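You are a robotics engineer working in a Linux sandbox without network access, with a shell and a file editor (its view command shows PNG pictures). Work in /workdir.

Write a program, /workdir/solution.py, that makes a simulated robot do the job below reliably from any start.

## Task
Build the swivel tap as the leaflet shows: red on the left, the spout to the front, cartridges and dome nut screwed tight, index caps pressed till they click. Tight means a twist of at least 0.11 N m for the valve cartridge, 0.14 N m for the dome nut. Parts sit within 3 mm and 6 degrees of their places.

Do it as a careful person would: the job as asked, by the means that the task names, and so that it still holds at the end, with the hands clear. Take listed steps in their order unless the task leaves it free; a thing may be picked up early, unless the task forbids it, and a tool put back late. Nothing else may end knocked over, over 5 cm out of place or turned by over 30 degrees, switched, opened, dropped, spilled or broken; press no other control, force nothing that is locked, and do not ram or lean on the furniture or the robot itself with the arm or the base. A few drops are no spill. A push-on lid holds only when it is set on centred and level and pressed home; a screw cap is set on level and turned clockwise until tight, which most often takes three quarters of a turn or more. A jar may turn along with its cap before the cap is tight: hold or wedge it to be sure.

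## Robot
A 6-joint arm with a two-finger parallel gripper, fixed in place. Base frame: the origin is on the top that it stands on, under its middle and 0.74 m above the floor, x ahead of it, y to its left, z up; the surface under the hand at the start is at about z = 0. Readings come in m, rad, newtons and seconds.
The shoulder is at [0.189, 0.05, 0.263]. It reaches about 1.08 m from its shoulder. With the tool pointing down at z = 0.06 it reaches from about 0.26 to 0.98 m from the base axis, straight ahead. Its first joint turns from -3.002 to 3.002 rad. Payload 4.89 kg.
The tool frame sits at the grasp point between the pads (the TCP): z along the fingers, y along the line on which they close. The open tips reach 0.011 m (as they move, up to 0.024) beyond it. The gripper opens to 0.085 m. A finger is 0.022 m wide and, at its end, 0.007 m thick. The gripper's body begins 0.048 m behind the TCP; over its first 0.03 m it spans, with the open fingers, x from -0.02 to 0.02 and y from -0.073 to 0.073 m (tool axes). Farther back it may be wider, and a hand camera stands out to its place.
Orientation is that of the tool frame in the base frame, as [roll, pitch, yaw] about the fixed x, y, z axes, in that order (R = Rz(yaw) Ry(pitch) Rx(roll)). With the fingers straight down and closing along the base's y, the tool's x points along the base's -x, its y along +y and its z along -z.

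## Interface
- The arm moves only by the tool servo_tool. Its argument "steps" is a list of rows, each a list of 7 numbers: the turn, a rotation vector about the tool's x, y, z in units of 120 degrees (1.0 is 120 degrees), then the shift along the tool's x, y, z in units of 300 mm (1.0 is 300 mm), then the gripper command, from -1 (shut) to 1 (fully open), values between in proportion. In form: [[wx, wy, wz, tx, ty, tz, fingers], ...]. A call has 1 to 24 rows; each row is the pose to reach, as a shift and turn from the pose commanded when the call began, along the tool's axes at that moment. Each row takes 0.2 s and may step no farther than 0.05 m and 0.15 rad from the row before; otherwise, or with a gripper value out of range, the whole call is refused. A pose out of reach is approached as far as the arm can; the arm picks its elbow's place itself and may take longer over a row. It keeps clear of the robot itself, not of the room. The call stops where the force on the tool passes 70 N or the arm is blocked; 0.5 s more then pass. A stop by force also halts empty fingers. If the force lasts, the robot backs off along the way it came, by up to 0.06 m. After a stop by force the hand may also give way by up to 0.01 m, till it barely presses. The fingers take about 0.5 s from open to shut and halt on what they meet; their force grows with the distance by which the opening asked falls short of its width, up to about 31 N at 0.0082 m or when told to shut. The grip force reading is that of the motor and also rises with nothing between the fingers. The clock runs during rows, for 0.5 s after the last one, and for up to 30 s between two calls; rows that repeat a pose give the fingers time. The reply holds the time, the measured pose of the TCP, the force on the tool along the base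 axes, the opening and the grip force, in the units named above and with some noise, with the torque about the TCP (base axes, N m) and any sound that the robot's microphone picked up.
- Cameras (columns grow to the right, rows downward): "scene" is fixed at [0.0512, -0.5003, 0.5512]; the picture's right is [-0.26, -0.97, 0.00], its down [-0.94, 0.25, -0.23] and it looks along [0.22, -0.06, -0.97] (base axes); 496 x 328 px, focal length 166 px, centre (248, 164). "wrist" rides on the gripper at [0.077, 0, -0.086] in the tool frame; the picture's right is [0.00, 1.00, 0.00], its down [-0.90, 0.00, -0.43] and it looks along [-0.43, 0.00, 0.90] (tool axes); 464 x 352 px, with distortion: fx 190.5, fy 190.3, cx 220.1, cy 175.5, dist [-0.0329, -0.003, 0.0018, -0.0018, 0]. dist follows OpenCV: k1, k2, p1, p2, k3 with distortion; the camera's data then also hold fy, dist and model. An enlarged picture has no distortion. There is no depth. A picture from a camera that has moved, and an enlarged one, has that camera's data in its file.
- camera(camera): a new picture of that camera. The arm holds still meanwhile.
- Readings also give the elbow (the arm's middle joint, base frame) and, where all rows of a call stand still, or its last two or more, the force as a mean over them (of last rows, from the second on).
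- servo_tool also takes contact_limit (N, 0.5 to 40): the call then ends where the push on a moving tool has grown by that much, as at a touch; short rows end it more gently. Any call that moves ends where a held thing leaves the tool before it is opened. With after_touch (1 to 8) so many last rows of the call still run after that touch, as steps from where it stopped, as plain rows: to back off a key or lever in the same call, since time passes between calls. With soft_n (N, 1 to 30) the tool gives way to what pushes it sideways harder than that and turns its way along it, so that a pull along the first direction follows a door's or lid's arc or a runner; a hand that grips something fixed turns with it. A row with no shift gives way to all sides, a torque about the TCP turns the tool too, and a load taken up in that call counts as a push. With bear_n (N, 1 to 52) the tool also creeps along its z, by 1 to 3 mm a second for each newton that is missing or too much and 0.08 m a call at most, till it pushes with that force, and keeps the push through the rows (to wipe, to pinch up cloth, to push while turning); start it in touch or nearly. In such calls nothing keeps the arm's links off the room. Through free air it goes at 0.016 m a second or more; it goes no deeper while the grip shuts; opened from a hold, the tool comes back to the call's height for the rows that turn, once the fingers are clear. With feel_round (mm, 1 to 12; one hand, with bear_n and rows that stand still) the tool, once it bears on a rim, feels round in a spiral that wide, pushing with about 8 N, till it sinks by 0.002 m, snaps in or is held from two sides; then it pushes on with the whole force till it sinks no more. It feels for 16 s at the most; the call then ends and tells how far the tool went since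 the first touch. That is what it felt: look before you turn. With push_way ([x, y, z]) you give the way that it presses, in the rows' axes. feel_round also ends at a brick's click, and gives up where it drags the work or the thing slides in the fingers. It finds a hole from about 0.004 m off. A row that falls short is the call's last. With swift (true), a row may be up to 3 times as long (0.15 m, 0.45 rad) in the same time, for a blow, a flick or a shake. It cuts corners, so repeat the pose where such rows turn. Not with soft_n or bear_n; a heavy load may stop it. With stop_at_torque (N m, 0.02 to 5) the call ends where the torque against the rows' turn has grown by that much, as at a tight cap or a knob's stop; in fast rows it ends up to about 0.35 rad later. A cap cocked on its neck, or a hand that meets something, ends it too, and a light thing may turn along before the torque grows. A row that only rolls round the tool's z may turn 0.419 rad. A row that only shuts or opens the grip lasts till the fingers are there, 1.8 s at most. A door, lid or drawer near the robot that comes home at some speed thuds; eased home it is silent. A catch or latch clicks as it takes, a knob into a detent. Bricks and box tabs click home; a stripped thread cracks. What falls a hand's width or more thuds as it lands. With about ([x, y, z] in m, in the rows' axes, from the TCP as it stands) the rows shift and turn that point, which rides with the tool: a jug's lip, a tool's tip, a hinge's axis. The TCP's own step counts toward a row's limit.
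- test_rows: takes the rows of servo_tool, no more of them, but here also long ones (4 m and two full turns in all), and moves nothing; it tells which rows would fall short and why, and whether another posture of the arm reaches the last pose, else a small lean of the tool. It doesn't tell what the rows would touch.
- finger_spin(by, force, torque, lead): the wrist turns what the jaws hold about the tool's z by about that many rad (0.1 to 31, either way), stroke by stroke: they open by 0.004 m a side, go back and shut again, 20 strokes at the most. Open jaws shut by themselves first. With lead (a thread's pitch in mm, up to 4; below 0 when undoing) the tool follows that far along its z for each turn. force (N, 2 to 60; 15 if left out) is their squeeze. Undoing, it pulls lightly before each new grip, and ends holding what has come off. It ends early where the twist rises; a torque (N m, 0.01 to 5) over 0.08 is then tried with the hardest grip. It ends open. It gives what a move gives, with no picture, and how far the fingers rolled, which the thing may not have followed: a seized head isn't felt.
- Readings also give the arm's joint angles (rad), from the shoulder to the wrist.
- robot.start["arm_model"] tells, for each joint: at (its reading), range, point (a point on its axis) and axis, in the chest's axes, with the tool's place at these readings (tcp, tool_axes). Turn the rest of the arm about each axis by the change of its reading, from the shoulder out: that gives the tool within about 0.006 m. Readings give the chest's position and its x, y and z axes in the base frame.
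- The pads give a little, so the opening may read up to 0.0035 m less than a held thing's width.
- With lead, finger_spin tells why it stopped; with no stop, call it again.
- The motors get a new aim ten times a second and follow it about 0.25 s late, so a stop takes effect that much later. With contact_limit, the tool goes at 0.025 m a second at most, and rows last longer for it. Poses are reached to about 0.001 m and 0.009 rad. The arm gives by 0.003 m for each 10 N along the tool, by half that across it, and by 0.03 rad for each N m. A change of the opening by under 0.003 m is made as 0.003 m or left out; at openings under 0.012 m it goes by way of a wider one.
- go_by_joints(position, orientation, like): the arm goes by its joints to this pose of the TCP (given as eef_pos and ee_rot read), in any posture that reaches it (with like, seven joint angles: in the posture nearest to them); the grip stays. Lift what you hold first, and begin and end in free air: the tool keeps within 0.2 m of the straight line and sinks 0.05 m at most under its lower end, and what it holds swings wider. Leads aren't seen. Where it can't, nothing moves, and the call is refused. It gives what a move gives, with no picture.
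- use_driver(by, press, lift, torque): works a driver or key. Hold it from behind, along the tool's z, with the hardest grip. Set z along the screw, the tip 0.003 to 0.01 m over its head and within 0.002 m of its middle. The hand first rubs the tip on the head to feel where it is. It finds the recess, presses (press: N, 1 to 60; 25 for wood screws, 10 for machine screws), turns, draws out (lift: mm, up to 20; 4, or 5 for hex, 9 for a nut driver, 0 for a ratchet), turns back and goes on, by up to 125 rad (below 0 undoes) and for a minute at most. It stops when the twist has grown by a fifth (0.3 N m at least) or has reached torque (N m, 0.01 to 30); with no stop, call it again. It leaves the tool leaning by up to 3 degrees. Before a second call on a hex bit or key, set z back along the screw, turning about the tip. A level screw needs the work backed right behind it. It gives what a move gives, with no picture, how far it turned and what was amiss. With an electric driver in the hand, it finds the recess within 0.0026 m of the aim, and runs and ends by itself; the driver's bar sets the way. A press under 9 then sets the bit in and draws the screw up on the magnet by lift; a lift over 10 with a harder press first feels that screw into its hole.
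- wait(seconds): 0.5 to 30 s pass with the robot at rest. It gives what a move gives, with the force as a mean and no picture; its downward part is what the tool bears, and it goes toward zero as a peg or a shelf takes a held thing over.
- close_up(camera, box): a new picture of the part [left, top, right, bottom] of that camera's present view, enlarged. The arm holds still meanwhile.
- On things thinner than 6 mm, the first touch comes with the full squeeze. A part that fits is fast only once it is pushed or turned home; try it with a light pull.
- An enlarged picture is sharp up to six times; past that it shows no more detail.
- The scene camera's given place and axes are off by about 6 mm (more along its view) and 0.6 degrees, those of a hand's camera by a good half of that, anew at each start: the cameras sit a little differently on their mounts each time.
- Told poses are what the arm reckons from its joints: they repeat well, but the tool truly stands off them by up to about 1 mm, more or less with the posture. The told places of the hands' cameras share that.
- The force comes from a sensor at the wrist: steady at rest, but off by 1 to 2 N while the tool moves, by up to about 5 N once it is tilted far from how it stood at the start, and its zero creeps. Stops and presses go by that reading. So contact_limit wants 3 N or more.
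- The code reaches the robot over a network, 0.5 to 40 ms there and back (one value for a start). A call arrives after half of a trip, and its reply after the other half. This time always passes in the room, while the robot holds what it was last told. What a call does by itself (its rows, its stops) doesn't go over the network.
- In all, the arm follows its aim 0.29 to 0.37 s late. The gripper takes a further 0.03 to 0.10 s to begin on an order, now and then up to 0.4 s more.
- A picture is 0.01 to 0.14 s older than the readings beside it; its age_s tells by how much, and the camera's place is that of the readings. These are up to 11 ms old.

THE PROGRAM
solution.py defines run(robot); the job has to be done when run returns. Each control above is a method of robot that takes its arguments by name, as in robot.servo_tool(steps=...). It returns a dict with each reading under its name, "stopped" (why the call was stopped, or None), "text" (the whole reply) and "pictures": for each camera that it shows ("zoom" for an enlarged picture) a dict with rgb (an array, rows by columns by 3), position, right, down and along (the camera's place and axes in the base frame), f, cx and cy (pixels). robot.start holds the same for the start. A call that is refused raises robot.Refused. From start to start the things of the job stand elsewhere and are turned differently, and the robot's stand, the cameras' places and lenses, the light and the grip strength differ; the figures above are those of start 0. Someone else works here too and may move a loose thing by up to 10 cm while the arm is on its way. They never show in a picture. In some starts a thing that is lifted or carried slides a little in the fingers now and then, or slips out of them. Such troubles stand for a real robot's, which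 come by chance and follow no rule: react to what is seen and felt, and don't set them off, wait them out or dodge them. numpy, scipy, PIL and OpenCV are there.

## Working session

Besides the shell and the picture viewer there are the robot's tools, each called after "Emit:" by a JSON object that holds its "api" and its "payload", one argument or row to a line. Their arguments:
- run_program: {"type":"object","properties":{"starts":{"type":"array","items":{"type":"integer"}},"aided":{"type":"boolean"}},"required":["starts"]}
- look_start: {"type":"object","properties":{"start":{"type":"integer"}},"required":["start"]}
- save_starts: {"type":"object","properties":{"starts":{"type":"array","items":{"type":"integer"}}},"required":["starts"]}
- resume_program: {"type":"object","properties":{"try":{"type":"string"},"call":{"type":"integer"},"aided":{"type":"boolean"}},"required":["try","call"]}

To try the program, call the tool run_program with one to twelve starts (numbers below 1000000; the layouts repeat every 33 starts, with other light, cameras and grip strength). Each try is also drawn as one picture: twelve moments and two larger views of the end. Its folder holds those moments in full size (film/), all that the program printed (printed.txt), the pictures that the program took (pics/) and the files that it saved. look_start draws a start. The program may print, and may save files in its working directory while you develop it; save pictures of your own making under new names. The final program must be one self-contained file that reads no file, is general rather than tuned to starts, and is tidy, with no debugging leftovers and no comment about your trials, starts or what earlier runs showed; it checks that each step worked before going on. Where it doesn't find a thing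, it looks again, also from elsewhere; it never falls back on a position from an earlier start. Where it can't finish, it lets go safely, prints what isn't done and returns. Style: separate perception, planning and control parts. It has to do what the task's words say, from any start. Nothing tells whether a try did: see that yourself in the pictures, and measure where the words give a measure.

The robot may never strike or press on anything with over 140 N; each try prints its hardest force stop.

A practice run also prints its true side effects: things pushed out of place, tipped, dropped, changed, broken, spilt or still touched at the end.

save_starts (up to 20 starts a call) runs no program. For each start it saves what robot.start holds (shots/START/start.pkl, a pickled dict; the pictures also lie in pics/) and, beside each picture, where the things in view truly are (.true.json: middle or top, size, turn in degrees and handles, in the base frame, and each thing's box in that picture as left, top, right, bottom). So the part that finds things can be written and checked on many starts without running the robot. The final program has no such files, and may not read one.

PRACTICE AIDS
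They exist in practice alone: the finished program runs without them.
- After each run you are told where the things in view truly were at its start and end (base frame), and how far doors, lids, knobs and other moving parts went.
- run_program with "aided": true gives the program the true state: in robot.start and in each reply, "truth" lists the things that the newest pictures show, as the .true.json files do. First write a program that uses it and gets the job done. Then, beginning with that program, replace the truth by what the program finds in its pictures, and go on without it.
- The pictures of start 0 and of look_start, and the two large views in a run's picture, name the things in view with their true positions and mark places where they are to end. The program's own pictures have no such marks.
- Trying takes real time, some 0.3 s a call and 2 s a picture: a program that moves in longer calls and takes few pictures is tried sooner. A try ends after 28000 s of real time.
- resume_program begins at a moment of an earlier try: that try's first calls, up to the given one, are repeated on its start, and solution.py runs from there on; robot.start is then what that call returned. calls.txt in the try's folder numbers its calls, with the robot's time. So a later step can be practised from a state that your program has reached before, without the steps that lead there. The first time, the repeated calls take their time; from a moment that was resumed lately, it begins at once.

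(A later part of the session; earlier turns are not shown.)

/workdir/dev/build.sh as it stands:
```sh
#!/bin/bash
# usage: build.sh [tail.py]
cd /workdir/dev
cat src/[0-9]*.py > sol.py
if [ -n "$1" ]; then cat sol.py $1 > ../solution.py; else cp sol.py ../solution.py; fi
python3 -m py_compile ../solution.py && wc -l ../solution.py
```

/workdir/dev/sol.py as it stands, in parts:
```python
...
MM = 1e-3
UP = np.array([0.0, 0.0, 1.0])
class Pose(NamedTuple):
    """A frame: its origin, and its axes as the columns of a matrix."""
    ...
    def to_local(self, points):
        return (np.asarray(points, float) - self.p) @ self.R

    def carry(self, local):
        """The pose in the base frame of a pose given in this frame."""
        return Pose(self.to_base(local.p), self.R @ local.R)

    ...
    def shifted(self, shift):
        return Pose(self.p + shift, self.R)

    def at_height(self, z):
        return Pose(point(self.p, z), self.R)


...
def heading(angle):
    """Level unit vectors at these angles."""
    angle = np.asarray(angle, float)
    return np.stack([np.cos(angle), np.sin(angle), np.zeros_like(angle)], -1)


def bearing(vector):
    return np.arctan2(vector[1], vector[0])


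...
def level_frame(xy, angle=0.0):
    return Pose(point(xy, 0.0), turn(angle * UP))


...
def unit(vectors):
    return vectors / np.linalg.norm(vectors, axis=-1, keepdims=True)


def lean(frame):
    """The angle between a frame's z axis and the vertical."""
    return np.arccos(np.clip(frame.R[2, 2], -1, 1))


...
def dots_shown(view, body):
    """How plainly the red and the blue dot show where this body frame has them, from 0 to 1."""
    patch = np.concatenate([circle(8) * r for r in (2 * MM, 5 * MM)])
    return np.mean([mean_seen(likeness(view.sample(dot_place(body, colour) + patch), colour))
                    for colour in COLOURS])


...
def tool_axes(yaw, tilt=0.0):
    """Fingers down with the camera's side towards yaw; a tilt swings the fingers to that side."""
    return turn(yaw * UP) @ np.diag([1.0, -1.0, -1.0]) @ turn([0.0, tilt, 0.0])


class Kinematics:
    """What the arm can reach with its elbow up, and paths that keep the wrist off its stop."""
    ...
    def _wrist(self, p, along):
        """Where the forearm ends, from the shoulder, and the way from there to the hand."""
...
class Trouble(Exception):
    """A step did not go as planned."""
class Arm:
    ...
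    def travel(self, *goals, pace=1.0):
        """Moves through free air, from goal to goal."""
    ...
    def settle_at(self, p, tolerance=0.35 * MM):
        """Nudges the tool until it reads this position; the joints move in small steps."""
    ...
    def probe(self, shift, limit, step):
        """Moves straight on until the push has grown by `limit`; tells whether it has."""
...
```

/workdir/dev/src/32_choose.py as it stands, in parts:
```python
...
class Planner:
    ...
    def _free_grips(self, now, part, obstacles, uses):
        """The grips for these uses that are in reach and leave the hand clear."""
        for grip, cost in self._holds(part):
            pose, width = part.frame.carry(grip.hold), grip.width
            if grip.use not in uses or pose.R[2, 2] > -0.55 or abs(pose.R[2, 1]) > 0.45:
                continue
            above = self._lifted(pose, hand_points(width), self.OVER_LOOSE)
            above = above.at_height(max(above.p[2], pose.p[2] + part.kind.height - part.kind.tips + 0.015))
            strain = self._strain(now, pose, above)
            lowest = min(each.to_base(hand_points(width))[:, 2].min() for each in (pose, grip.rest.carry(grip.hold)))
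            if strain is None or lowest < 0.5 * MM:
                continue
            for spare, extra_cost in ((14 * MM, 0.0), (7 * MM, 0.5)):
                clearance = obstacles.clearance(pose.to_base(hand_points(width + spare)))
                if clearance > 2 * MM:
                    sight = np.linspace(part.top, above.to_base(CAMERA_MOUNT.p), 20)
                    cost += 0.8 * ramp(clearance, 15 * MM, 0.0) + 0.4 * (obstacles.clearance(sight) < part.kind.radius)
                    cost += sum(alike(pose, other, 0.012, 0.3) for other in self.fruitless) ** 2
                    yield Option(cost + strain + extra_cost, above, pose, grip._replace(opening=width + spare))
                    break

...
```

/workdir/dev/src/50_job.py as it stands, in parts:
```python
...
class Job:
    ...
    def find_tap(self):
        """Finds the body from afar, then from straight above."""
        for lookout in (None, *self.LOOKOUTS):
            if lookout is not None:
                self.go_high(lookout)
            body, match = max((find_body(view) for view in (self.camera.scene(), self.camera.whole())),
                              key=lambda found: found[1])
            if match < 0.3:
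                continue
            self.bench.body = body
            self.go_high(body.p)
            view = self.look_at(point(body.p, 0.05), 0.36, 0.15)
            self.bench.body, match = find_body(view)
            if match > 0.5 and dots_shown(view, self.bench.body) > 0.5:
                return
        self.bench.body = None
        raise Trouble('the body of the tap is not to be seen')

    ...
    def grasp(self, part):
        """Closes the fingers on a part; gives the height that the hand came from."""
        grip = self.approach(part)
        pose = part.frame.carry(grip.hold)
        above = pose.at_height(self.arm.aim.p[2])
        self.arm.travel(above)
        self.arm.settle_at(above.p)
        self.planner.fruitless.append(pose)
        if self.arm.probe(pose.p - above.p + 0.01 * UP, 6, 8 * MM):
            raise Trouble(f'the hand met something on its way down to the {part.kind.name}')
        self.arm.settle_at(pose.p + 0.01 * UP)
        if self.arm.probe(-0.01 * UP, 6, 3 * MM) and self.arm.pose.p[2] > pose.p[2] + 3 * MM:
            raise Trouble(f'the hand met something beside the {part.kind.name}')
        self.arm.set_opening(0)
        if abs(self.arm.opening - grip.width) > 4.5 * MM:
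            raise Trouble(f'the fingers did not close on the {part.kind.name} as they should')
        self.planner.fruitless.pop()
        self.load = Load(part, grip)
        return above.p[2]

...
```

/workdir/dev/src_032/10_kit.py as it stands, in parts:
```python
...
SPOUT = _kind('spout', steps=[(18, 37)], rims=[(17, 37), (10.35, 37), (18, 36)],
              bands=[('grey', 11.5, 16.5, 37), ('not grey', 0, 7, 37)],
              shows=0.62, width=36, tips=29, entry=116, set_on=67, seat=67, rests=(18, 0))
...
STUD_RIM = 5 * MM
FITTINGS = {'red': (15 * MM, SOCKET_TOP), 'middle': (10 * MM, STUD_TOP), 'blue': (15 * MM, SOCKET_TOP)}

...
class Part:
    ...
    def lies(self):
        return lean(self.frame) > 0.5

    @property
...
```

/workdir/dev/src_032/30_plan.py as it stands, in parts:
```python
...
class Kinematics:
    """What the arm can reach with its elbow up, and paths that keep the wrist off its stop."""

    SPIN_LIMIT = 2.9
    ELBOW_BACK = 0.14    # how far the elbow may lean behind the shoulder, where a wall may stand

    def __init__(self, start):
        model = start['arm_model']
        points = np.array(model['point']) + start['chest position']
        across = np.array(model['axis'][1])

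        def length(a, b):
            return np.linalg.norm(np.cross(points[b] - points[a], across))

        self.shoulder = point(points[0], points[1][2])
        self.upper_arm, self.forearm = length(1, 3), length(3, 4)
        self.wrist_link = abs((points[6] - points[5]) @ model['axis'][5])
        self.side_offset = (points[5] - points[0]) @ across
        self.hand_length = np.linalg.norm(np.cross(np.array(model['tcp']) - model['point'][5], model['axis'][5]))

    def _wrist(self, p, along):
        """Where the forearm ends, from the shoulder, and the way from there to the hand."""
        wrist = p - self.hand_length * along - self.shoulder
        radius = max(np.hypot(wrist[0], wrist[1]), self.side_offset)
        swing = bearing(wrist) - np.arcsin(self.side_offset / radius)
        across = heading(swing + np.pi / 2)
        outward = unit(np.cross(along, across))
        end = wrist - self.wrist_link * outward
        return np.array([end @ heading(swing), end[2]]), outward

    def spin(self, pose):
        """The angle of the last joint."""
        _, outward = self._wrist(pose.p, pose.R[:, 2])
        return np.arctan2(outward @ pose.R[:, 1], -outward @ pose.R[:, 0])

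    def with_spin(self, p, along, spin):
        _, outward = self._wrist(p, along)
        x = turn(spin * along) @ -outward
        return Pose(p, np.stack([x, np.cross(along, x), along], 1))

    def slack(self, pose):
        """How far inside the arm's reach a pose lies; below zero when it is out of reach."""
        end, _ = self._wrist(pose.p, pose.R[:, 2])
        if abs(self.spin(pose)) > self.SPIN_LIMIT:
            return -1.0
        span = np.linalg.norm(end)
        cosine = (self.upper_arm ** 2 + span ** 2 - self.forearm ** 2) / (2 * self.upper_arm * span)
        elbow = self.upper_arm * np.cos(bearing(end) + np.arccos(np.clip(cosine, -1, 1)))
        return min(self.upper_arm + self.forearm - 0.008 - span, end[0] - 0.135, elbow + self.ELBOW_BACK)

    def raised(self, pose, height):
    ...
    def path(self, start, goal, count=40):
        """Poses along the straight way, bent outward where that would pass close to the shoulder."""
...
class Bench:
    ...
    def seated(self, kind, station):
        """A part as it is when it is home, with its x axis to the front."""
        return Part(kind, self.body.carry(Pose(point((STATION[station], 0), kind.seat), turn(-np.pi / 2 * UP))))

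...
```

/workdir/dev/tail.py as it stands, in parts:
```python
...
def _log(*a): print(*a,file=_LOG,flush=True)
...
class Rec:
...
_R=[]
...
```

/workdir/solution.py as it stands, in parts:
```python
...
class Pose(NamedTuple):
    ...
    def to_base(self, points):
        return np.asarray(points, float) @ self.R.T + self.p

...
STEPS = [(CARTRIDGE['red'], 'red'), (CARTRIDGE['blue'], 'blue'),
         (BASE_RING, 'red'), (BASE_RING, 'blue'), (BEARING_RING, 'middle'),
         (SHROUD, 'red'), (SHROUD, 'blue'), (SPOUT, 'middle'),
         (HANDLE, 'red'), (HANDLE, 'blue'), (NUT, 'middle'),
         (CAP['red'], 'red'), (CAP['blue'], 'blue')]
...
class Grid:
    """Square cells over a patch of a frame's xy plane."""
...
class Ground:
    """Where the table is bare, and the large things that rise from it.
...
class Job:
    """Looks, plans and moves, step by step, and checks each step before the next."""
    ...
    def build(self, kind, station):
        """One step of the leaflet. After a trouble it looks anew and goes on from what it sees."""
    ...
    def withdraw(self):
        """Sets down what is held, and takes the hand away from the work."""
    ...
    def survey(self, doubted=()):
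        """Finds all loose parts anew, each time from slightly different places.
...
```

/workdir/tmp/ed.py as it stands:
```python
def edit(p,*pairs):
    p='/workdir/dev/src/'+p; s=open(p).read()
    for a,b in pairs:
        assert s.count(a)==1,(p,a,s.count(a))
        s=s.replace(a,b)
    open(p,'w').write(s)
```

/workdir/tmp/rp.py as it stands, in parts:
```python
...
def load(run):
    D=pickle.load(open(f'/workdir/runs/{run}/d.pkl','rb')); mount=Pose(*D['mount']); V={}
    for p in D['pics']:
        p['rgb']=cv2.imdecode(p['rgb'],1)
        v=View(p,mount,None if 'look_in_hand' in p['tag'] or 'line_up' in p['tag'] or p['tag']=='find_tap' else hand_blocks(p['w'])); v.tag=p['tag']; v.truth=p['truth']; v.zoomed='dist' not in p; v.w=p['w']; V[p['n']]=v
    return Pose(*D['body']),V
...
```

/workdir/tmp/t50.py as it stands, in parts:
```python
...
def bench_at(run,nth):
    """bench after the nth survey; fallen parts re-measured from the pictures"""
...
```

```bash
cd /workdir; ls runs/042_start52/film | head -20; cat tmp/rp.py | head -30; grep -n "seek_fallen\|close_up\|fallen 3" runs/042_start50/log.txt | head -5; grep -n "go #[0-9]* .*lay\|go #[0-9]* .*stand\|go #[0-9]* .*shift" runs/042_start52/log.txt | cut -c1-150
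```

```text
00_0s.png
01_34s.png
02_75s.png
03_191s.png
04_265s.png
05_334s.png
06_522s.png
07_662s.png
08_913s.png
09_1256s.png
10_1454s.png
11_1654s.png
import sys,time,pickle,glob; sys.path[:0]=['/workdir/dev','/workdir/tmp']
from sol import *; from mont import mont
def u8(rgb): return np.clip(np.nan_to_num(rgb),0,255).astype(np.uint8)[:,:,::-1].copy()
def load(run):
    D=pickle.load(open(f'/workdir/runs/{run}/d.pkl','rb')); mount=Pose(*D['mount']); V={}
    for p in D['pics']:
        p['rgb']=cv2.imdecode(p['rgb'],1)
        v=View(p,mount,None if 'look_in_hand' in p['tag'] or 'line_up' in p['tag'] or p['tag']=='find_tap' else hand_blocks(p['w'])); v.tag=p['tag']; v.truth=p['truth']; v.zoomed='dist' not in p; v.w=p['w']; V[p['n']]=v
    return Pose(*D['body']),V
def draw(v,parts=(),label=''):
    im=u8(v.rgb)
    for q in parts:
        for r,h in q.kind.rims:
            for x,y in v.project(q.frame.to_base(circle(24)*r+h*UP)): cv2.circle(im,(int(x),int(y)),1,(0,255,0),-1)
    cv2.putText(im,label,(3,16),0,0.55,(0,255,255),1); return im
if __name__=='__main__':   # cols scale run:n,n,n ...
    ims=[]
    for a in sys.argv[3:]:
        run,ns=a.split(':'); b,V=load(run)
        ims+=[draw(V[int(n)],(),f'{run} #{n}') for n in ns.split(',')]
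    mont(ims,'/workdir/tmp/a.png',int(sys.argv[1]),float(sys.argv[2]))
352:        seek_fallen spout  
360:          fallen 3 guess <spout [229.9, -331.4, 36.0] lean 90.0 yaw 90.0 s 0.50> -> <spout [231.7, -342.6, 49.1] lean 30.3 yaw 109.7 s 0.66> centre [209.1, -278.0, 44.4] [([0.208, -0.275, 0.048], -160.0, 26)]
378:          fallen 3 guess <spout [231.7, -342.6, 49.1] lean 30.3 yaw 109.7 s 0.66> -> <spout [231.5, -343.0, 49.2] lean 31.2 yaw 109.9 s 0.65> centre [209.1, -278.4, 43.4] [([0.208, -0.275, 0.048], -160.0, 26)]
399:        seek_fallen spout  
407:          fallen 3 guess <spout [234.9, -338.9, 36.0] lean 90.0 yaw 90.0 s 0.52> -> <spout [232.2, -342.0, 48.6] lean 29.4 yaw 109.6 s 0.66> centre [209.1, -277.5, 45.0] [([0.208, -0.275, 0.048], -160.0, 26)]
420:          go #343  -> <opt 3.24 [351.2, 196.8, 118.5] <grip lay 56.0 tilt 135>> 0.0s
477:          go #388  -> <opt 3.31 [351.2, 197.0, 118.5] <grip lay 56.0 tilt 135>> 0.0s
537:          go #426  -> <opt 3.66 [352.0, 193.7, 119.5] <grip lay 56.0 tilt 145>> 0.0s
570:          go #457  -> <opt 3.46 [424.7, 91.3, 119.8] <grip stand 56.0 tilt 69>> 0.0s
```

View /workdir/runs/042_start52/film.png

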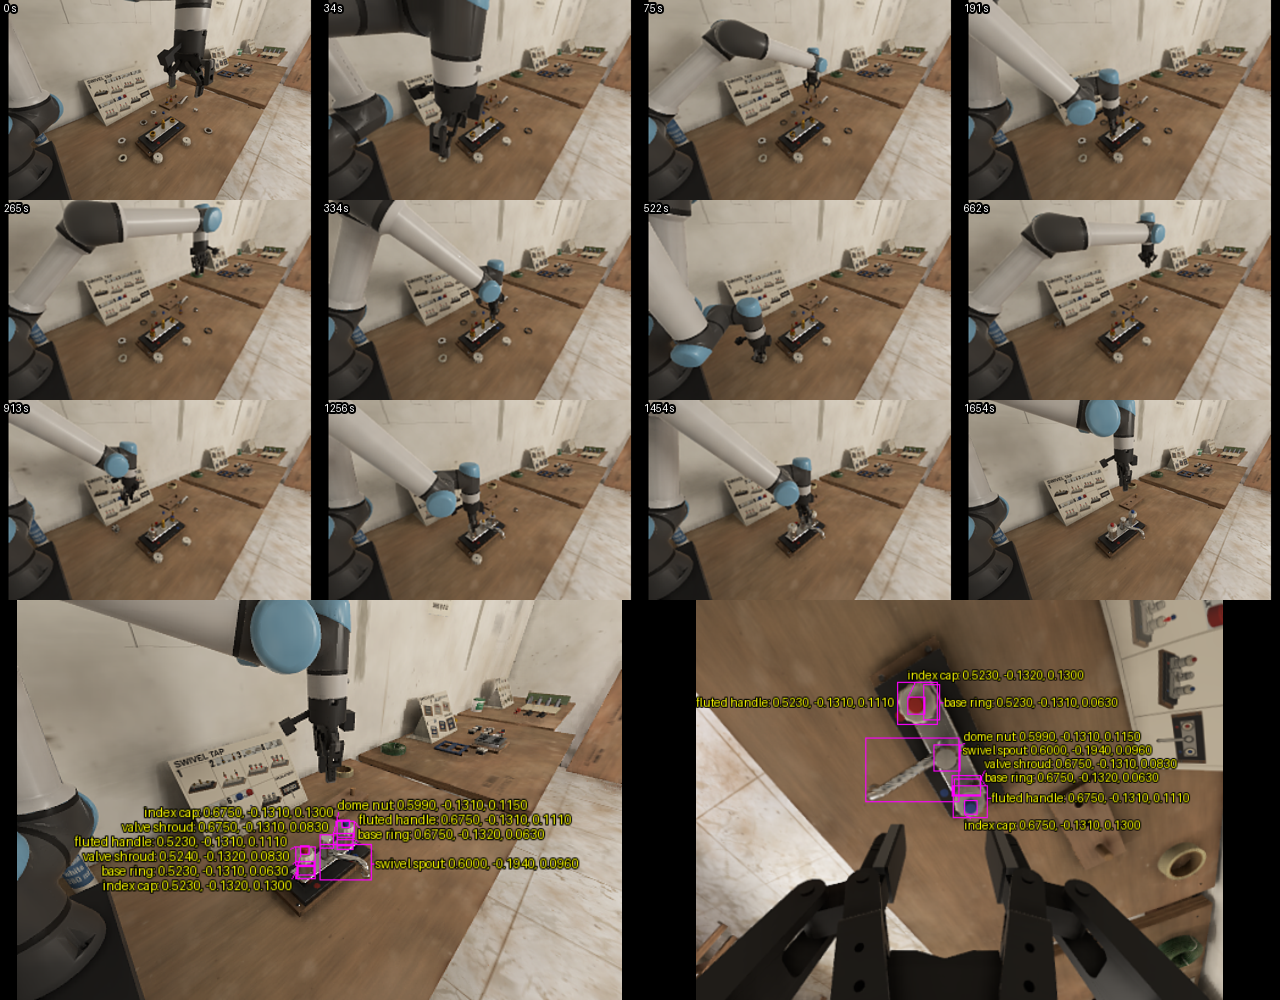

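```bash
cd /workdir; cat tmp/t50.py | head -40; python3 - <<'EOF'
import pickle,numpy as np,glob
np.set_printoptions(precision=3,suppress=True,linewidth=200)
s=pickle.load(open('shots/19/start.pkl','rb'))
m=s['arm_model']
for k in m: print(k,np.array(m[k]).round(3).tolist())
print(s['elbow'],s['eef_pos'],s['joint angles'])
EOF
grep -h "blocked" runs/*/log.txt | grep -v '!!' | cut -c1-200 | head; grep -l blocked runs/*/printed.txt
```

```text
from rp import *
import re
KINDS={k.name:k for k,_ in STEPS}
def bench_at(run,nth):
    """bench after the nth survey; fallen parts re-measured from the pictures"""
    st=int(run.split('start')[1])%33; b,V=load(run); start=pickle.load(open(f'/workdir/shots/{st}/start.pkl','rb'))
    kin=Kinematics(start); B=Bench(b); P=Planner(kin,B)
    B.ground=Ground([v for v in V.values() if v.tag.endswith('survey') and not v.zoomed][:6],b)
    L=open(f'/workdir/runs/{run}/log.txt').read().split('\n'); S=[i for i,l in enumerate(L) if l.startswith('        <') and not L[i-1].startswith('        <')]
    def parts(i):
        out=[]
        while L[i].startswith('        <'):
            m=re.search(r'<(.*?) \[(.*?)\] lean (\S+) yaw (\S+)',L[i]); i+=1
            out.append(Part(KINDS[m[1]],Pose(np.array(eval(m[2]))*MM,turn(np.radians(float(m[4]))*UP)@turn([np.radians(float(m[3])),0,0]))))
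        return out
    B.stand=find_stand(parts(S[0])); B.loose=parts(S[nth]); return B,P,V
def chain(B,P,part):
    now=P.over_tap(0.2); out=[]; t=time.time()
    for _ in range(5):
        cr=P.crowding(now,part)
        if cr: out.append('move '+cr.kind.name); B.loose.remove(cr); continue
        g=P.grips(now,part)
        if not g: out.append('NO GRIP'); break
        o=g[0]; out.append('%s(%d opts, cost %.1f, hand tilt %.0f, w %.0f open %.0f)'%(o.grip.use,len(g),o.cost,np.degrees(np.arccos(min(1,-o.target.R[2,2]))),o.grip.width*1e3,o.grip.opening*1e3))
        if o.grip.use=='fit': break
        B.loose.remove(part); s=next(P.set_downs(o.above,part,o.grip),None)
        if s is None: out.append('NO SPOT'); break
        out.append('down tilt %.0f d %.0f'%(np.degrees(np.arccos(min(1,-s.target.R[2,2]))),gap(s.above.p,o.above.p)*1e3))
        part=Part(part.kind,s.target.carry(o.grip.hold.inverse())).settled(); B.loose.append(part); now=s.above
    return '%.0fs '%(time.time()-t)+' '.join(out)
if __name__=='__main__':
    for run,n in (('026_start15',2),('026_start18',1),('026_start3',3)):
        B,P,V=bench_at(run,n); part=next(p for p in B.loose if p.lies); print(run,part.kind.name,B.body.to_local(part.middle).round(3),chain(B,P,part))
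    b,V=load('026_start15'); ns=[n for n in sorted(V) if V[n].tag.endswith('grasp/look_from_sides') and n>400]
    T=[(0.098,-0.359,0.026),(0.242,-0.629,0.014),(0.276,-0.669,0.014),(0.327,-0.72,0.015)]
    for k,c in enumerate(T):
        vs=[V[n] for n in ns[3*k:3*k+3]]; R=on_its_side(SPOUT)[0]
        f=locate_fallen(vs,Part(SPOUT,Pose(c-R@solids(SPOUT).mean((0,1)),R)),[]); print(f.frame.p.round(4),f.frame.to_base([0.0615,0,0.0305]).round(4),c,np.degrees(np.arcsin(f.frame.R[2])).round(1),round(f.score,2))
at [-1.106, 0.148, 0.0, 1.644, 1.792, 1.568, -1.104]
range [[-2.967, 2.967], [-1.658, 1.955], [0.0, 0.0], [0.035, 2.862], [-1.152, 4.765], [-2.967, 2.967], [-3.054, 3.054]]
point [[0.06, 0.0, 0.0], [0.183, 0.062, 0.0], [0.183, 0.062, 0.0], [0.094, -0.053, 0.42], [0.266, -0.395, 0.334], [0.379, -0.338, 0.334], [0.424, -0.427, 0.235]]
axis [[0.0, 0.0, 1.0], [0.894, 0.448, 0.0], [0.0, 0.0, 0.0], [0.894, 0.448, 0.0], [-0.894, -0.448, 0.0], [-0.448, 0.894, -0.001], [0.003, 0.001, -1.0]]
      #279 560s servo_ 24  [173.3, -197.3, 312.9] F [-0.8, 0.5, -0.2] w 56.3 0.0 stopped in row 9: the arm was blocked (upper arm on something outside); the commanded pose is now the measured one
      #281 562s servo_ 17  [220.4, -162.2, 314.0] F [-0.6, 0.3, -0.6] w 56.3 0.0 stopped in row 6: the arm was blocked; the commanded pose is now the measured one
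      #332 646s servo_ 24  [171.6, -197.9, 313.1] F [-0.7, 0.8, -0.5] w 64.4 0.1 stopped in row 9: the arm was blocked (upper arm on something outside); the commanded pose is now the measured one
      #334 649s servo_ 17  [217.5, -176.6, 314.5] F [-0.6, 0.9, -0.3] w 64.4 0.1 stopped in row 6: the arm was blocked (upper arm on something outside); the commanded pose is now the measured one
      #385 733s servo_ 24  [172.9, -197.9, 314.8] F [-0.4, 1.0, -0.7] w 72.5 0.0 stopped in row 9: the arm was blocked (upper arm on something outside); the commanded pose is now the measured one
      #387 735s servo_ 17  [219.3, -163.3, 315.2] F [-0.4, 0.3, -0.5] w 72.5 0.0 stopped in row 6: the arm was blocked; the commanded pose is now the measured one
      #438 819s servo_ 24  [171.9, -197.0, 314.9] F [-0.5, 1.0, -0.7] w 80.4 0.1 stopped in row 9: the arm was blocked (upper arm on something outside); the commanded pose is now the measured one
      #440 820s servo_ 17  [216.3, -164.5, 315.7] F [-0.9, 0.4, -0.9] w 80.4 0.0 stopped in row 6: the arm was blocked; the commanded pose is now the measured one
      #491 904s servo_ 24  [172.6, -197.9, 315.7] F [-0.5, 0.5, -0.9] w 85.1 0.1 stopped in row 9: the arm was blocked (upper arm on something outside); the commanded pose is now the measured one
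      #493 906s servo_ 17  [223.5, -159.7, 315.5] F [-0.6, 0.1, -1.1] w 85.1 0.1 stopped in row 6: the arm was blocked; the commanded pose is now the measured one
runs/042_start52/printed.txtTraceback (most recent call last):
  File "<stdin>", line 5, in <module>
numpy._core._exceptions._UFuncOutputCastingError: Cannot cast ufunc 'multiply' output from dtype('float64') to dtype('bool') with casting rule 'same_kind'
```

```bash
cd /workdir; grep -l "upper arm on" runs/*/log.txt; cat > tmp/t70.py <<'EOF'
from rp import *
import json,os
np.set_printoptions(precision=3,suppress=True,linewidth=200)
s=pickle.load(open('/workdir/shots/19/start.pkl','rb')); K=Kinematics(s)
print(K.shoulder,K.upper_arm,K.forearm,K.wrist_link,K.side_offset,K.hand_length)
def links(K,pose):
    wrist=pose.p-K.hand_length*pose.R[:,2]-K.shoulder
    radius=max(np.hypot(wrist[0],wrist[1]),K.side_offset); swing=bearing(wrist)-np.arcsin(K.side_offset/radius)
    end,_=K._wrist(pose.p,pose.R[:,2]); span=np.linalg.norm(end)
    c=(K.upper_arm**2+span**2-K.forearm**2)/(2*K.upper_arm*span); a=bearing(end)+np.arccos(np.clip(c,-1,1))
    el=K.shoulder+K.upper_arm*(np.cos(a)*heading(swing)+np.sin(a)*UP); ac=heading(swing+np.pi/2)
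    return dict(swing=np.degrees(swing),elbow=el,elbow_out=el+0.138*ac,fore_end=K.shoulder+end[0]*heading(swing)+end[1]*UP,wrist=wrist+K.shoulder)
for yaw in range(0,360,30):
  for t in (45,-45):
    R=tool_axes(np.radians(yaw),np.radians(t)); 
    p=np.array([0.3529,0.1869,0.0532]); d=np.array([0.3612,0.1912,0.015])-p
    if t==45: print(yaw,R[:,2].round(2),links(K,Pose(p,R)))
# bodies
for st in range(20):
    f=sorted(glob.glob(f'/workdir/runs/*_start{st}/d.pkl'))
    if not f: continue
    try: b=Pose(*pickle.load(open(f[-1],'rb'))['body'])
    except Exception: 
        b=Pose(*pickle.load(open(f[0],'rb'))['body'])
    print(st,b.p[:2],round(np.degrees(bearing(b.R[:,0]))),'base in body',b.to_local(K.shoulder)[:2])
EOF
cd tmp; python3 t70.py
```

```text
runs/019_start2/log.txt
runs/019_start3/log.txt
runs/042_start52/log.txt
[ 0.059 -0.     0.263] 0.425013243438084 0.39192970297286733 0.10005847000000005 0.13403039999999997 0.24206356111325078
0 [ 0.71  0.   -0.71] {'swing': np.float64(19.908614374662807), 'elbow': array([0.43 , 0.134, 0.422]), 'elbow_out': array([0.383, 0.264, 0.422]), 'fore_end': array([0.159, 0.036, 0.156]), 'wrist': array([0.182, 0.187, 0.224])}
30 [ 0.61  0.35 -0.71] {'swing': np.float64(-14.189360366236414), 'elbow': array([ 0.469, -0.104,  0.222]), 'elbow_out': array([0.503, 0.03 , 0.222]), 'fore_end': array([ 0.093, -0.009,  0.166]), 'wrist': array([0.205, 0.101, 0.224])}
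60 [ 0.35  0.61 -0.71] {'swing': np.float64(-28.69550008739959), 'elbow': array([ 0.391, -0.182,  0.456]), 'elbow_out': array([ 0.457, -0.061,  0.456]), 'fore_end': array([ 0.115, -0.031,  0.222]), 'wrist': array([0.267, 0.039, 0.224])}
90 [ 0.    0.71 -0.71] {'swing': np.float64(-24.00531588390625), 'elbow': array([ 0.211, -0.068,  0.654]), 'elbow_out': array([0.267, 0.058, 0.654]), 'fore_end': array([ 0.214, -0.069,  0.262]), 'wrist': array([0.353, 0.016, 0.224])}
120 [-0.35  0.61 -0.71] {'swing': np.float64(-14.73781062093227), 'elbow': array([ 0.214, -0.041,  0.657]), 'elbow_out': array([0.249, 0.093, 0.657]), 'fore_end': array([ 0.325, -0.07 ,  0.282]), 'wrist': array([0.438, 0.039, 0.224])}
150 [-0.61  0.35 -0.71] {'swing': np.float64(-4.266639398177906), 'elbow': array([ 0.246, -0.014,  0.644]), 'elbow_out': array([0.257, 0.124, 0.644]), 'fore_end': array([ 0.417, -0.027,  0.291]), 'wrist': array([0.501, 0.101, 0.224])}
180 [-0.71  0.   -0.71] {'swing': np.float64(6.395720763439243), 'elbow': array([0.269, 0.023, 0.632]), 'elbow_out': array([0.254, 0.161, 0.632]), 'fore_end': array([0.468, 0.046, 0.295]), 'wrist': array([0.524, 0.187, 0.224])}
210 [-0.61 -0.35 -0.71] {'swing': np.float64(16.700406890949026), 'elbow': array([0.271, 0.063, 0.626]), 'elbow_out': array([0.231, 0.196, 0.626]), 'fore_end': array([0.471, 0.123, 0.294]), 'wrist': array([0.501, 0.272, 0.224])}
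240 [-0.35 -0.61 -0.71] {'swing': np.float64(26.10809155587991), 'elbow': array([0.254, 0.095, 0.628]), 'elbow_out': array([0.193, 0.219, 0.628]), 'fore_end': array([0.428, 0.181, 0.288]), 'wrist': array([0.438, 0.335, 0.224])}
270 [-0.   -0.71 -0.71] {'swing': np.float64(33.813396457341206), 'elbow': array([0.23 , 0.114, 0.635]), 'elbow_out': array([0.153, 0.229, 0.635]), 'fore_end': array([0.355, 0.198, 0.273]), 'wrist': array([0.353, 0.358, 0.224])}
300 [ 0.35 -0.61 -0.71] {'swing': np.float64(38.2910012307765), 'elbow': array([0.231, 0.136, 0.627]), 'elbow_out': array([0.145, 0.244, 0.627]), 'fore_end': array([0.273, 0.169, 0.239]), 'wrist': array([0.267, 0.335, 0.224])}
330 [ 0.61 -0.35 -0.71] {'swing': np.float64(36.17964351374077), 'elbow': array([0.304, 0.179, 0.561]), 'elbow_out': array([0.222, 0.29 , 0.561]), 'fore_end': array([0.209, 0.11 , 0.187]), 'wrist': array([0.205, 0.272, 0.224])}
0 [ 0.306 -0.543] 135 base in body [ 0.558 -0.21 ]
1 [ 0.6   -0.118] -180 base in body [ 0.541 -0.119]
2 [ 0.599 -0.132] 0 base in body [-0.54   0.132]
3 [ 0.6   -0.131] 0 base in body [-0.541  0.131]
4 [ 0.601 -0.218] -180 base in body [ 0.541 -0.219]
5 [0.218 0.55 ] -90 base in body [ 0.551 -0.158]
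6 [0.543 0.234] -135 base in body [ 0.508 -0.177]
7 [ 0.601 -0.168] -180 base in body [ 0.542 -0.169]
8 [ 0.55  -0.082] 0 base in body [-0.491  0.081]
9 [ 0.6   -0.069] 180 base in body [ 0.541 -0.068]
10 [ 0.218 -0.45 ] -90 base in body [-0.45  -0.159]
11 [ 0.6   -0.168] -180 base in body [ 0.541 -0.168]
12 [ 0.55  -0.218] -180 base in body [ 0.491 -0.218]
13 [ 0.55  -0.068] -180 base in body [ 0.491 -0.069]
14 [ 0.55  -0.219] -180 base in body [ 0.491 -0.221]
15 [ 0.377 -0.473] 135 base in body [ 0.56 -0.11]
16 [ 0.6   -0.218] -180 base in body [ 0.541 -0.219]
17 [ 0.6   -0.168] -180 base in body [ 0.541 -0.168]
18 [ 0.601 -0.167] -180 base in body [ 0.541 -0.168]
19 [ 0.6   -0.131] 0 base in body [-0.541  0.133]
```

```bash
cd /workdir/tmp; python3 - <<'EOF'
from ed import edit
edit('10_kit.py',
('''FITTINGS = {''','''WALL_BEHIND = 0.47    # a wall may stand right behind the leaflet
FITTINGS = {'''),
('''        return lean(self.frame) > 0.5
''','''        """Whether it has fallen over; the spout may hang far over on its peg without that."""
        return lean(self.frame) > (0.7 if self.kind is SPOUT else 0.5)
'''))
edit('30_plan.py',
('''    ELBOW_BACK = 0.14    # how far the elbow may lean behind the shoulder, where a wall may stand
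''','''    ELBOW_BACK = 0.14    # how far the elbow may lean behind the shoulder, where no camera looks
    JOINT_RADIUS = 0.07
'''),
('''model['axis'][5]))

    def _wrist(self, p, along):
        """Where the forearm ends, from the shoulder, and the way from there to the hand."""''',
'''model['axis'][5]))
        self.wall = None    # a frame that has the wall at y = 0, and the room before it

    def _wrist(self, p, along):
        """The arm's swing, where the forearm ends in its plane, and the way from there to the hand."""'''),
('''        return np.array([end @ heading(swing), end[2]]), outward
''','''        return swing, np.array([end @ heading(swing), end[2]]), outward
'''),
('''        _, outward = self._wrist(pose.p, pose.R[:, 2])
''','''        *_, outward = self._wrist(pose.p, pose.R[:, 2])
'''),
('''        _, outward = self._wrist(p, along)
''','''        *_, outward = self._wrist(p, along)
'''),
('''        end, _ = self._wrist(pose.p, pose.R[:, 2])
''','''        swing, end, _ = self._wrist(pose.p, pose.R[:, 2])
'''),
('''        return min(self.upper_arm + self.forearm - 0.008 - span, end[0] - 0.135, elbow + self.ELBOW_BACK)
''','''        slack = min(self.upper_arm + self.forearm - 0.008 - span, end[0] - 0.135, elbow + self.ELBOW_BACK)
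        if self.wall is None:
            return slack
        joints = self.shoulder + np.array([(x, y) for x in (elbow, end[0]) for y in (0, self.side_offset)]) @ heading(
            [swing, swing + np.pi / 2])
        joints = np.vstack([joints, pose.p - self.hand_length * pose.R[:, 2]])
        return min(slack, -self.wall.to_local(joints)[:, 1].max() - self.JOINT_RADIUS)
'''))
edit('32_choose.py',
('''abs(pose.R[2, 1]) > 0.45''','''abs(pose.R[2, 1]) > 0.65'''))
edit('50_job.py',
('''            if match > 0.5 and dots_shown(view, self.bench.body) > 0.5:
                return''','''            if match > 0.5 and dots_shown(view, self.bench.body) > 0.5:
                self.arm.kinematics.wall = self.bench.body.carry(level_frame((0, WALL_BEHIND)))
                return'''),
('''        above = pose.at_height(self.arm.aim.p[2])
        self.arm.travel(above)
        self.arm.settle_at(above.p)
        self.planner.fruitless.append(pose)
        if self.arm.probe(pose.p - above.p + 0.01 * UP, 6, 8 * MM):
            raise Trouble(f'the hand met something on its way down to the {part.kind.name}')
        self.arm.settle_at(pose.p + 0.01 * UP)
        if self.arm.probe(-0.01 * UP, 6, 3 * MM) and''','''        near = pose.shifted(0.01 * unit(UP - pose.R[2, 1] * pose.R[:, 1]))    # the last bit goes along the pads
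        above = near.at_height(self.arm.aim.p[2])
        self.arm.travel(above)
        self.arm.settle_at(above.p)
        self.planner.fruitless.append(pose)
        if self.arm.probe(near.p - above.p, 6, 8 * MM):
            raise Trouble(f'the hand met something on its way down to the {part.kind.name}')
        self.arm.settle_at(near.p)
        if self.arm.probe(pose.p - near.p, 6, 3 * MM) and'''))
EOF
cd ..; dev/build.sh trace.py; cd tmp; cat > t71.py <<'EOF'
from rp import *
import re
np.set_printoptions(precision=3,suppress=True,linewidth=200)
s=pickle.load(open('/workdir/shots/19/start.pkl','rb')); K=Kinematics(s); K.ELBOW_BACK=1
b=Pose(*pickle.load(open('/workdir/runs/042_start52/d.pkl','rb'))['body']); K.wall=b.carry(level_frame((0,WALL_BEHIND)))
for yaw,t,p in ((330,45,(0.3529,0.1869,0.0532)),(315,45,(0.3529,0.1869,0.0532)),(330,45,(0.3533,0.1939,0.0542))):
    print('52',K.slack(Pose(np.array(p),tool_axes(np.radians(yaw),np.radians(t)))))
for p in ((0.1733,-0.1973,0.3129),(0.2204,-0.1622,0.314)):
    print('2',[round(K.slack(K.with_spin(np.array(p),unit(-UP+t*heading(a)),0)),3) for t,a in ((0,0),(0.14,0),(0.14,1.57),(0.14,3.14),(0.14,-1.57))])
# the poses that the finished runs went through: least slack against the wall
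K.ELBOW_BACK=0.14
for run in ('042_start52','042_start69','028_start41','042_start47','042_start72'):
    b,V=load(run); K.wall=b.carry(level_frame((0,WALL_BEHIND))); a=np.array([K.slack(v.tool) for v in V.values() if v.tag!='find_tap']); K.wall=None; c=np.array([K.slack(v.tool) for v in V.values() if v.tag!='find_tap'])
    print(run,np.sort(a[a<c])[:12])
EOF
python3 t71.py; grep -n "^26[0-9]\|^27[0-2]" ../runs/042_start50/calls.txt | head -20; cat ../dev/exp_fall.py | head -40
```

```text
2327 ../solution.py
52 -0.01844476464025635
52 -0.03943503835294698
52 -0.017816429066599963
2 [np.float64(-0.051), np.float64(-0.069), np.float64(-0.014), np.float64(-0.028), np.float64(-0.086)]
2 [np.float64(-0.055), np.float64(-0.078), np.float64(-0.022), np.float64(-0.035), np.float64(-0.085)]
042_start52 [0.009 0.022 0.122 0.127 0.134 0.134 0.15  0.158 0.161 0.167 0.168 0.169]
042_start69 [0.162 0.168 0.175 0.184 0.184 0.186 0.188 0.189 0.192 0.193 0.194 0.195]
028_start41 [0.186 0.2   0.201 0.205 0.205 0.207 0.209 0.214 0.232 0.246 0.246 0.247]
042_start47 [0.128 0.132 0.135 0.156 0.171 0.175 0.185 0.199 0.222 0.225 0.234 0.241]
042_start72 [0.204 0.249 0.252]
260:260 523.0 s servo_tool
261:261 524.0 s servo_tool
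262:262 525.4 s servo_tool
263:263 527.0 s servo_tool
264:264 529.1 s servo_tool
265:265 530.4 s servo_tool
266:266 530.4 s test_rows
267:267 531.6 s servo_tool
268:268 532.6 s servo_tool
269:269 534.2 s servo_tool
270:270 534.2 s test_rows
271:271 537.9 s servo_tool
272:272 537.9 s close_up


def run(robot):
    inj=Inject(robot); robot=Rec(inj); _R[:]=[robot]; job=Job(robot); rng=np.random.default_rng(int(abs(robot.start['eef_pos'][0])*1e5)+1)
    done=set(); grasp=job.grasp
    def g(part):
        h=grasp(part)
        if part.kind in TOPPLING and part.kind not in done:
            done.add(part.kind); inj.left=rng.uniform(0.05,0.24); inj.width=job.load.grip.width; _log('   INJECT',part.kind.name,inj.left)
        return h
    job.grasp=g
    try:
        job.find_tap(); job.calibrate(); job.survey()
        for step in [STEPS[i] for i in (0,1,4,7)]:
            try: job.build(*step); job.to_do.remove(step)
            except Trouble as e: print('FAILED',e)
        job.withdraw()
    except Exception: _log(_tb.format_exc()); print(_tb.format_exc()[-600:])
    finally:
        b=job.bench.body
        _pk.dump(dict(pics=robot.pics,body=None if b is None else tuple(b),mount=tuple(job.camera.mount)),open('d.pkl','wb'))
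        print('calls',robot.n,'t',robot.t,'cpu',round(_tm.process_time()))
```

```bash
cd /workdir/tmp; python3 - <<'EOF'
from ed import edit
edit('30_plan.py',
('''    JOINT_RADIUS = 0.07
''','''    JOINT_ROOM = 0.09    # from a joint's middle to a wall
'''),
('''        joints = self.shoulder + np.array([(x, y) for x in (elbow, end[0]) for y in (0, self.side_offset)]) @ heading(
            [swing, swing + np.pi / 2])
        joints = np.vstack([joints, pose.p - self.hand_length * pose.R[:, 2]])
        return min(slack, -self.wall.to_local(joints)[:, 1].max() - self.JOINT_RADIUS)
''','''        corners = [(ahead, aside, 0) for ahead in (elbow, end[0]) for aside in (0, self.side_offset)]
        joints = [*level_frame(self.shoulder, swing).to_base(corners), pose.p - self.hand_length * pose.R[:, 2]]
        return min(slack, -self.wall.to_local(joints)[:, 1].max() - self.JOINT_ROOM)
'''))
EOF
cd ../dev; cat > mkresume.py <<'EOF'
# usage: mkresume.py RUN done_steps more_steps  -> builds solution.py that goes on with the job from a resumed moment (hand empty)
import sys,pickle,base64,zlib,subprocess; sys.path[:0]=['/workdir/dev','/workdir/tmp']
subprocess.run(['/workdir/dev/build.sh'],stdout=subprocess.DEVNULL)
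from t50 import *
run,done,more=sys.argv[1],int(sys.argv[2]),int(sys.argv[3])
B,P,V=bench_at(run,0); D=pickle.load(open(f'/workdir/runs/{run}/d.pkl','rb'))
st=pickle.load(open(f'/workdir/shots/{int(run.split("start")[1])%33}/start.pkl','rb'))
w=dict(st['pictures']['wrist']); w['rgb']=np.zeros_like(w['rgb'])
state=dict(body=D['body'],mount=D['mount'],stand=None if B.stand is None else tuple(B.stand),to_edge=B.ground.to_edge.astype('f4'),rises=[(a.astype('f4'),t) for a,t in B.ground.rises],
           start={k:st[k] for k in ('arm_model','chest position','joint angles')},wrist=w)
blob=base64.b64encode(zlib.compress(pickle.dumps(state))).decode()
open('/workdir/dev/tail.py','w').write(open('/workdir/dev/trace.py').read()+f'''
import base64 as _b,zlib as _z
_S=_pk.loads(_z.decompress(_b.b64decode({blob!r})))
def run(robot):
    robot=Rec(robot); _R[:]=[robot]; robot.start={{**_S['start'],**robot.start,'pictures':{{'wrist':_S['wrist']}}}}; job=Job(robot); b=job.bench
    b.body=Pose(*_S['body']); job.camera.mount=Pose(*_S['mount']); b.stand=_S['stand'] and Pose(*_S['stand'])
    b.ground=Ground.__new__(Ground); b.ground.grid=Grid(b.body,(0.75,0.55),5*MM); b.ground.to_edge=_S['to_edge']; b.ground.rises=_S['rises']
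    job.arm.kinematics.wall=b.body.carry(level_frame((0,WALL_BEHIND)))
    b.built=[b.seated(*s) for s in STEPS[:{done}]]; job.to_do=list(STEPS[{done}:]); job.surveys=1
    try:
        job.survey([job.to_do[0][0]])
        for _ in range({more}): job.build(*job.to_do[0]); job.to_do.pop(0)
        job.withdraw()
    except Exception: _log(_tb.format_exc()); print(_tb.format_exc()[-300:])
    finally:
        _pk.dump(dict(pics=robot.pics,body=tuple(b.body),mount=tuple(job.camera.mount)),open('d.pkl','wb')); print('calls',robot.n,'t',robot.t,'cpu',round(_tm.process_time()))
''')
subprocess.run(['/workdir/dev/build.sh','tail.py'])
EOF
python3 mkresume.py 042_start50 7 1
```

```text
2342 ../solution.py
```

Emit:
{"api": "resume_program", "payload": {
  "try": "042_start50",
  "call": 269,
  "aided": true
}}

```text
start 50: the program ran to its end; ended at 734 s after 129 calls; force stops 0; side effects: none; picture: runs/043_start50/film.png
truly, at the start (base frame, m): base ring middle [0.684, -0.272, 0.005], turned -24.0 degrees; valve shroud middle [0.677, -0.045, 0.015], turned 104.0 degrees; fluted handle middle [0.72, -0.369, 0.012], turned 68.0 degrees; base ring middle [0.53, -0.363, 0.005], turned 121.0 degrees; valve shroud middle [0.442, -0.286, 0.015], turned 4.0 degrees; fluted handle middle [0.831, -0.32, 0.012], turned 122.0 degrees; bearing ring middle [0.941, -0.123, 0.005], turned 133.0 degrees; swivel spout middle [0.211, -0.28, 0.048], turned -162.0 degrees; valve cartridge middle [0.311, -0.342, 0.041], turned 178.0 degrees; valve cartridge middle [0.366, -0.344, 0.041], turned 178.0 degrees; index cap middle [0.429, -0.197, 0.006], turned 114.0 degrees; dome nut middle [0.35, -0.215, 0.01], turned -81.0 degrees
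truly, at the end (base frame, m): base ring middle [0.524, -0.169, 0.063], turned -131.0 degrees; valve shroud middle [0.676, -0.169, 0.083], turned 89.0 degrees; fluted handle middle [0.72, -0.369, 0.012], turned 68.0 degrees; base ring middle [0.676, -0.168, 0.063], turned 136.0 degrees; valve shroud middle [0.525, -0.168, 0.083], turned -12.0 degrees; fluted handle middle [0.831, -0.32, 0.012], turned 122.0 degrees; bearing ring middle [0.6, -0.168, 0.063], turned 118.0 degrees; swivel spout middle [0.6, -0.106, 0.096], turned -180.0 degrees; valve cartridge middle [0.676, -0.168, 0.097], turned 180.0 degrees; index cap middle [0.557, -0.252, 0.006], turned -158.0 degrees; valve cartridge middle [0.524, -0.168, 0.097], turned -117.0 degrees; index cap middle [0.429, -0.197, 0.006], turned 114.0 degrees; dome nut middle [0.35, -0.215, 0.01], turned -81.0 degrees; leaflet middle [0.591, -0.549, 0.133], turned 179.0 degrees
spout: a guarded move ended early: stopped in row 4: the held thing left the tool; the commanded pose is now the measured one.
calls 129 t 733.6 cpu 40
```

```bash
cd /workdir; grep -v '^        <' runs/043_start50/log.txt | sed 's/^ *//' | grep -v '^#.*servo_ [0-9]*  \[.*[0-9] $' | grep -v '^go #.*> 0.0s' | cut -c1-210 | head -70
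```

```text
survey 
seek_fallen spout  
look_from_sides <spout [229.9, -331.4, 36.0] lean 90.0 yaw 90.0 s 0.49> 
fallen 3 guess <spout [229.9, -331.4, 36.0] lean 90.0 yaw 90.0 s 0.49> -> <spout [232.4, -342.6, 49.1] lean 30.8 yaw 109.4 s 0.67> centre [209.3, -278.2, 43.9] [([0.208, -0.275, 0.048], -160.0, 26)]
build spout middle
make_room <spout [600.5, -168.9, 67.0] lean 0.0 yaw 89.9 s 1.00>
fetch spout
pick <spout [232.4, -342.6, 49.1] lean 30.8 yaw 109.4 s 0.67>
grasp <spout [232.4, -342.6, 49.1] lean 30.8 yaw 109.4 s 0.67>
close #31 <spout [232.4, -342.6, 49.1] lean 30.8 yaw 109.4 s 0.67> -> <spout [232.3, -342.4, 49.0] lean 30.8 yaw 109.4 s 0.91> truth [0.208, -0.275, 0.048] -160.0 26
#37 595s servo_ 4 {'contact_limit': 6} [224.7, -309.4, 105.0] F [-0.2, 0.0, 0.1] w 50.6 0.1 
#42 600s servo_ 4 {'contact_limit': 6} [225.6, -314.6, 96.4] F [-0.2, 0.0, -0.1] w 49.9 0.0 
#45 608s servo_ 5 {'contact_limit': 15} [235.5, -340.2, 143.5] F [-0.5, 0.4, -2.3] w 35.8 36.6 
set_down
go #47  -> <opt 0.01 [474.9, -334.7, 151.5] > 0.2s
#48 615s servo_ 10 {'contact_limit': 5} [475.0, -335.3, 77.4] F [-0.6, -0.1, -1.4] w 35.8 36.3 
#49 618s servo_ 24 {'contact_limit': 4} [475.1, -335.6, 56.1] F [-0.6, 0.1, 0.6] w 35.8 36.3 stopped in row 13: the force on the tool changed by as much as was asked; the commanded pose now lies on the row's li
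pick <spout [475.3, -343.7, 2.7] lean 8.5 yaw 120.0 s 1.00>
grasp <spout [475.3, -343.7, 2.7] lean 8.5 yaw 120.0 s 1.00>
close #55 <spout [475.3, -343.7, 2.7] lean 8.5 yaw 120.0 s 1.00> -> <spout [475.1, -345.0, 2.8] lean 8.5 yaw 120.0 s 0.85> truth [0.442, -0.287, 0.025] -150.0 8
#61 633s servo_ 8 {'contact_limit': 6} [470.4, -336.6, 64.2] F [0.6, -0.4, 0.3] w 49.9 0.0 
#66 638s servo_ 4 {'contact_limit': 6} [470.8, -337.5, 54.3] F [0.5, -0.2, 0.7] w 49.9 0.2 
#68 641s servo_ 5 {'contact_limit': 15} [470.7, -337.9, 82.4] F [0.1, -0.4, 0.1] w 0.0 27.1 stopped in row 4: the held thing left the tool; the commanded pose is now the measured one
!! pick a guarded move ended early: stopped in row 4: the held thing left the tool; the commanded pose is now the measured one
!! fetch a guarded move ended early: stopped in row 4: the held thing left the tool; the commanded pose is now the measured one
recover <spout [600.5, -168.9, 67.0] lean 0.0 yaw 89.9 s 1.00>
let_go
survey 
seek_fallen spout  
look_from_sides <spout [473.3, -341.7, 0.0] lean 0.0 yaw 120.0 s 0.53> 
fallen 3 guess <spout [473.3, -341.7, 0.0] lean 0.0 yaw 120.0 s 0.53> -> <spout [476.8, -346.6, 2.8] lean 10.4 yaw 120.0 s 0.64> centre [443.6, -289.5, 21.7] [([0.443, -0.288, 0.025], -150.0, 8)]
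make_room <spout [600.5, -168.9, 67.0] lean 0.0 yaw 89.9 s 1.00>
fetch spout
pick <spout [475.9, -345.8, 2.7] lean 8.5 yaw 120.0 s 0.64>
grasp <spout [475.9, -345.8, 2.7] lean 8.5 yaw 120.0 s 0.64>
close #101 <spout [475.9, -345.8, 2.7] lean 8.5 yaw 120.0 s 0.64> -> <spout [476.3, -344.7, 2.6] lean 8.5 yaw 120.0 s 0.86> truth [0.443, -0.288, 0.025] -150.0 8
#107 702s servo_ 8 {'contact_limit': 6} [471.5, -336.8, 64.1] F [0.5, 0.3, 0.5] w 50.6 0.0 
#108 703s servo_ 4 {'contact_limit': 6} [472.6, -337.9, 54.2] F [0.3, -0.1, 0.6] w 50.6 0.1 
#110 706s servo_ 5 {'contact_limit': 15} [472.6, -337.8, 94.4] F [0.2, -0.5, -2.2] w 35.8 36.7 
set_on <spout [600.5, -168.9, 67.0] lean 0.0 yaw 89.9 s 1.00>
line_up <spout [600.5, -168.9, 67.0] lean 0.0 yaw 89.9 s 1.00>
held #114 <spout [600.6, -169.1, 151.8] lean 0.1 yaw 89.9 s 1.00> -> <spout [600.3, -169.0, 150.8] lean 0.4 yaw 89.9 s 0.92> moved [-0.3, -0.1, 1.0] 
#115 713s servo_ 6 {'contact_limit': 6} [601.0, -169.6, 172.7] F [0.5, 0.0, -1.6] w 35.8 36.8 
#120 722s servo_ 19 {'contact_limit': 6} [600.6, -169.1, 119.7] F [0.8, -0.4, -0.8] w 35.8 36.6 stopped in row 19: the force on the tool changed by as much as was asked; the commanded pose now lies on the row's
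fasten <spout [600.5, -168.9, 67.0] lean 0.0 yaw 89.9 s 1.00>
check_seat <spout [600.5, -168.9, 67.0] lean 0.0 yaw 89.9 s 1.00>
look_closely #123 <spout [600.5, -168.9, 67.0] lean 0.0 yaw 89.9 s 1.00>   -> <spout [600.7, -168.0, 67.0] lean 0.0 yaw 89.9 s 0.90> 0.0s
truth swivel spout [0.6, -0.106, 0.096] -180.0 2
aim_spout
spout <spout [600.5, -168.9, 67.0] lean 0.0 yaw 90.4 s 0.62> [(-180.0, 2)]
withdraw
let_go
```

```bash
cd /workdir/dev; python3 mkresume.py 042_start52 6 1; sed -n 333,337p ../runs/042_start52/calls.txt
```

```text
2342 ../solution.py
333 705.4 s servo_tool
334 707.5 s servo_tool
335 707.5 s close_up
336 708.3 s test_rows
337 711.4 s servo_tool
```

Emit:
{"api": "resume_program", "payload": {
  "try": "042_start52",
  "call": 335,
  "aided": true
}}

```text
start 52: the program ran to its end; ended at 991 s after 180 calls; force stops 0; side effects: none; picture: runs/044_start52/film.png
truly, at the start (base frame, m): base ring middle [0.812, -0.298, 0.005], turned -88.0 degrees; valve shroud middle [0.4, -0.026, 0.015], turned -16.0 degrees; fluted handle middle [0.474, -0.221, 0.012], turned 177.0 degrees; base ring middle [0.582, 0.027, 0.005], turned 74.0 degrees; valve shroud middle [0.683, 0.042, 0.015], turned 98.0 degrees; fluted handle middle [0.65, -0.256, 0.012], turned -86.0 degrees; bearing ring middle [0.358, -0.102, 0.005], turned 98.0 degrees; swivel spout middle [0.952, -0.006, 0.025], turned 98.0 degrees; valve cartridge middle [0.883, 0.061, 0.041], turned 8.0 degrees; index cap middle [0.636, -0.036, 0.006], turned 121.0 degrees; valve cartridge middle [0.829, 0.054, 0.041], turned 8.0 degrees; index cap middle [0.748, 0.01, 0.006], turned 27.0 degrees; dome nut middle [0.935, -0.133, 0.01], turned 139.0 degrees
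truly, at the end (base frame, m): base ring middle [0.675, -0.132, 0.063], turned -87.0 degrees; valve shroud middle [0.675, -0.132, 0.083], turned 108.0 degrees; fluted handle middle [0.474, -0.221, 0.012], turned 177.0 degrees; base ring middle [0.523, -0.131, 0.063], turned 60.0 degrees; valve shroud middle [0.524, -0.132, 0.083], turned 143.0 degrees; fluted handle middle [0.65, -0.256, 0.012], turned -86.0 degrees; bearing ring middle [0.599, -0.132, 0.063], turned 112.0 degrees; swivel spout middle [0.952, -0.006, 0.025], turned 98.0 degrees; valve cartridge middle [0.523, -0.132, 0.097], turned 121.0 degrees; index cap middle [0.636, -0.036, 0.006], turned 121.0 degrees; valve cartridge middle [0.675, -0.131, 0.097], turned -120.0 degrees; index cap middle [0.748, 0.01, 0.006], turned 27.0 degrees; dome nut middle [0.935, -0.133, 0.01], turned 139.0 degrees
shroud: a free move ended early: stopped in row 6: the held thing left the tool; the commanded pose is now the measured one.
calls 180 t 990.7 cpu 38
```

```bash
cd /workdir; cp -r dev/src dev/src_044; dev/build.sh trace.py; df -h /workdir | tail -1
```

```text
2326 ../solution.py
/dev/vda        252G  6.0G   76G   8% /
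```

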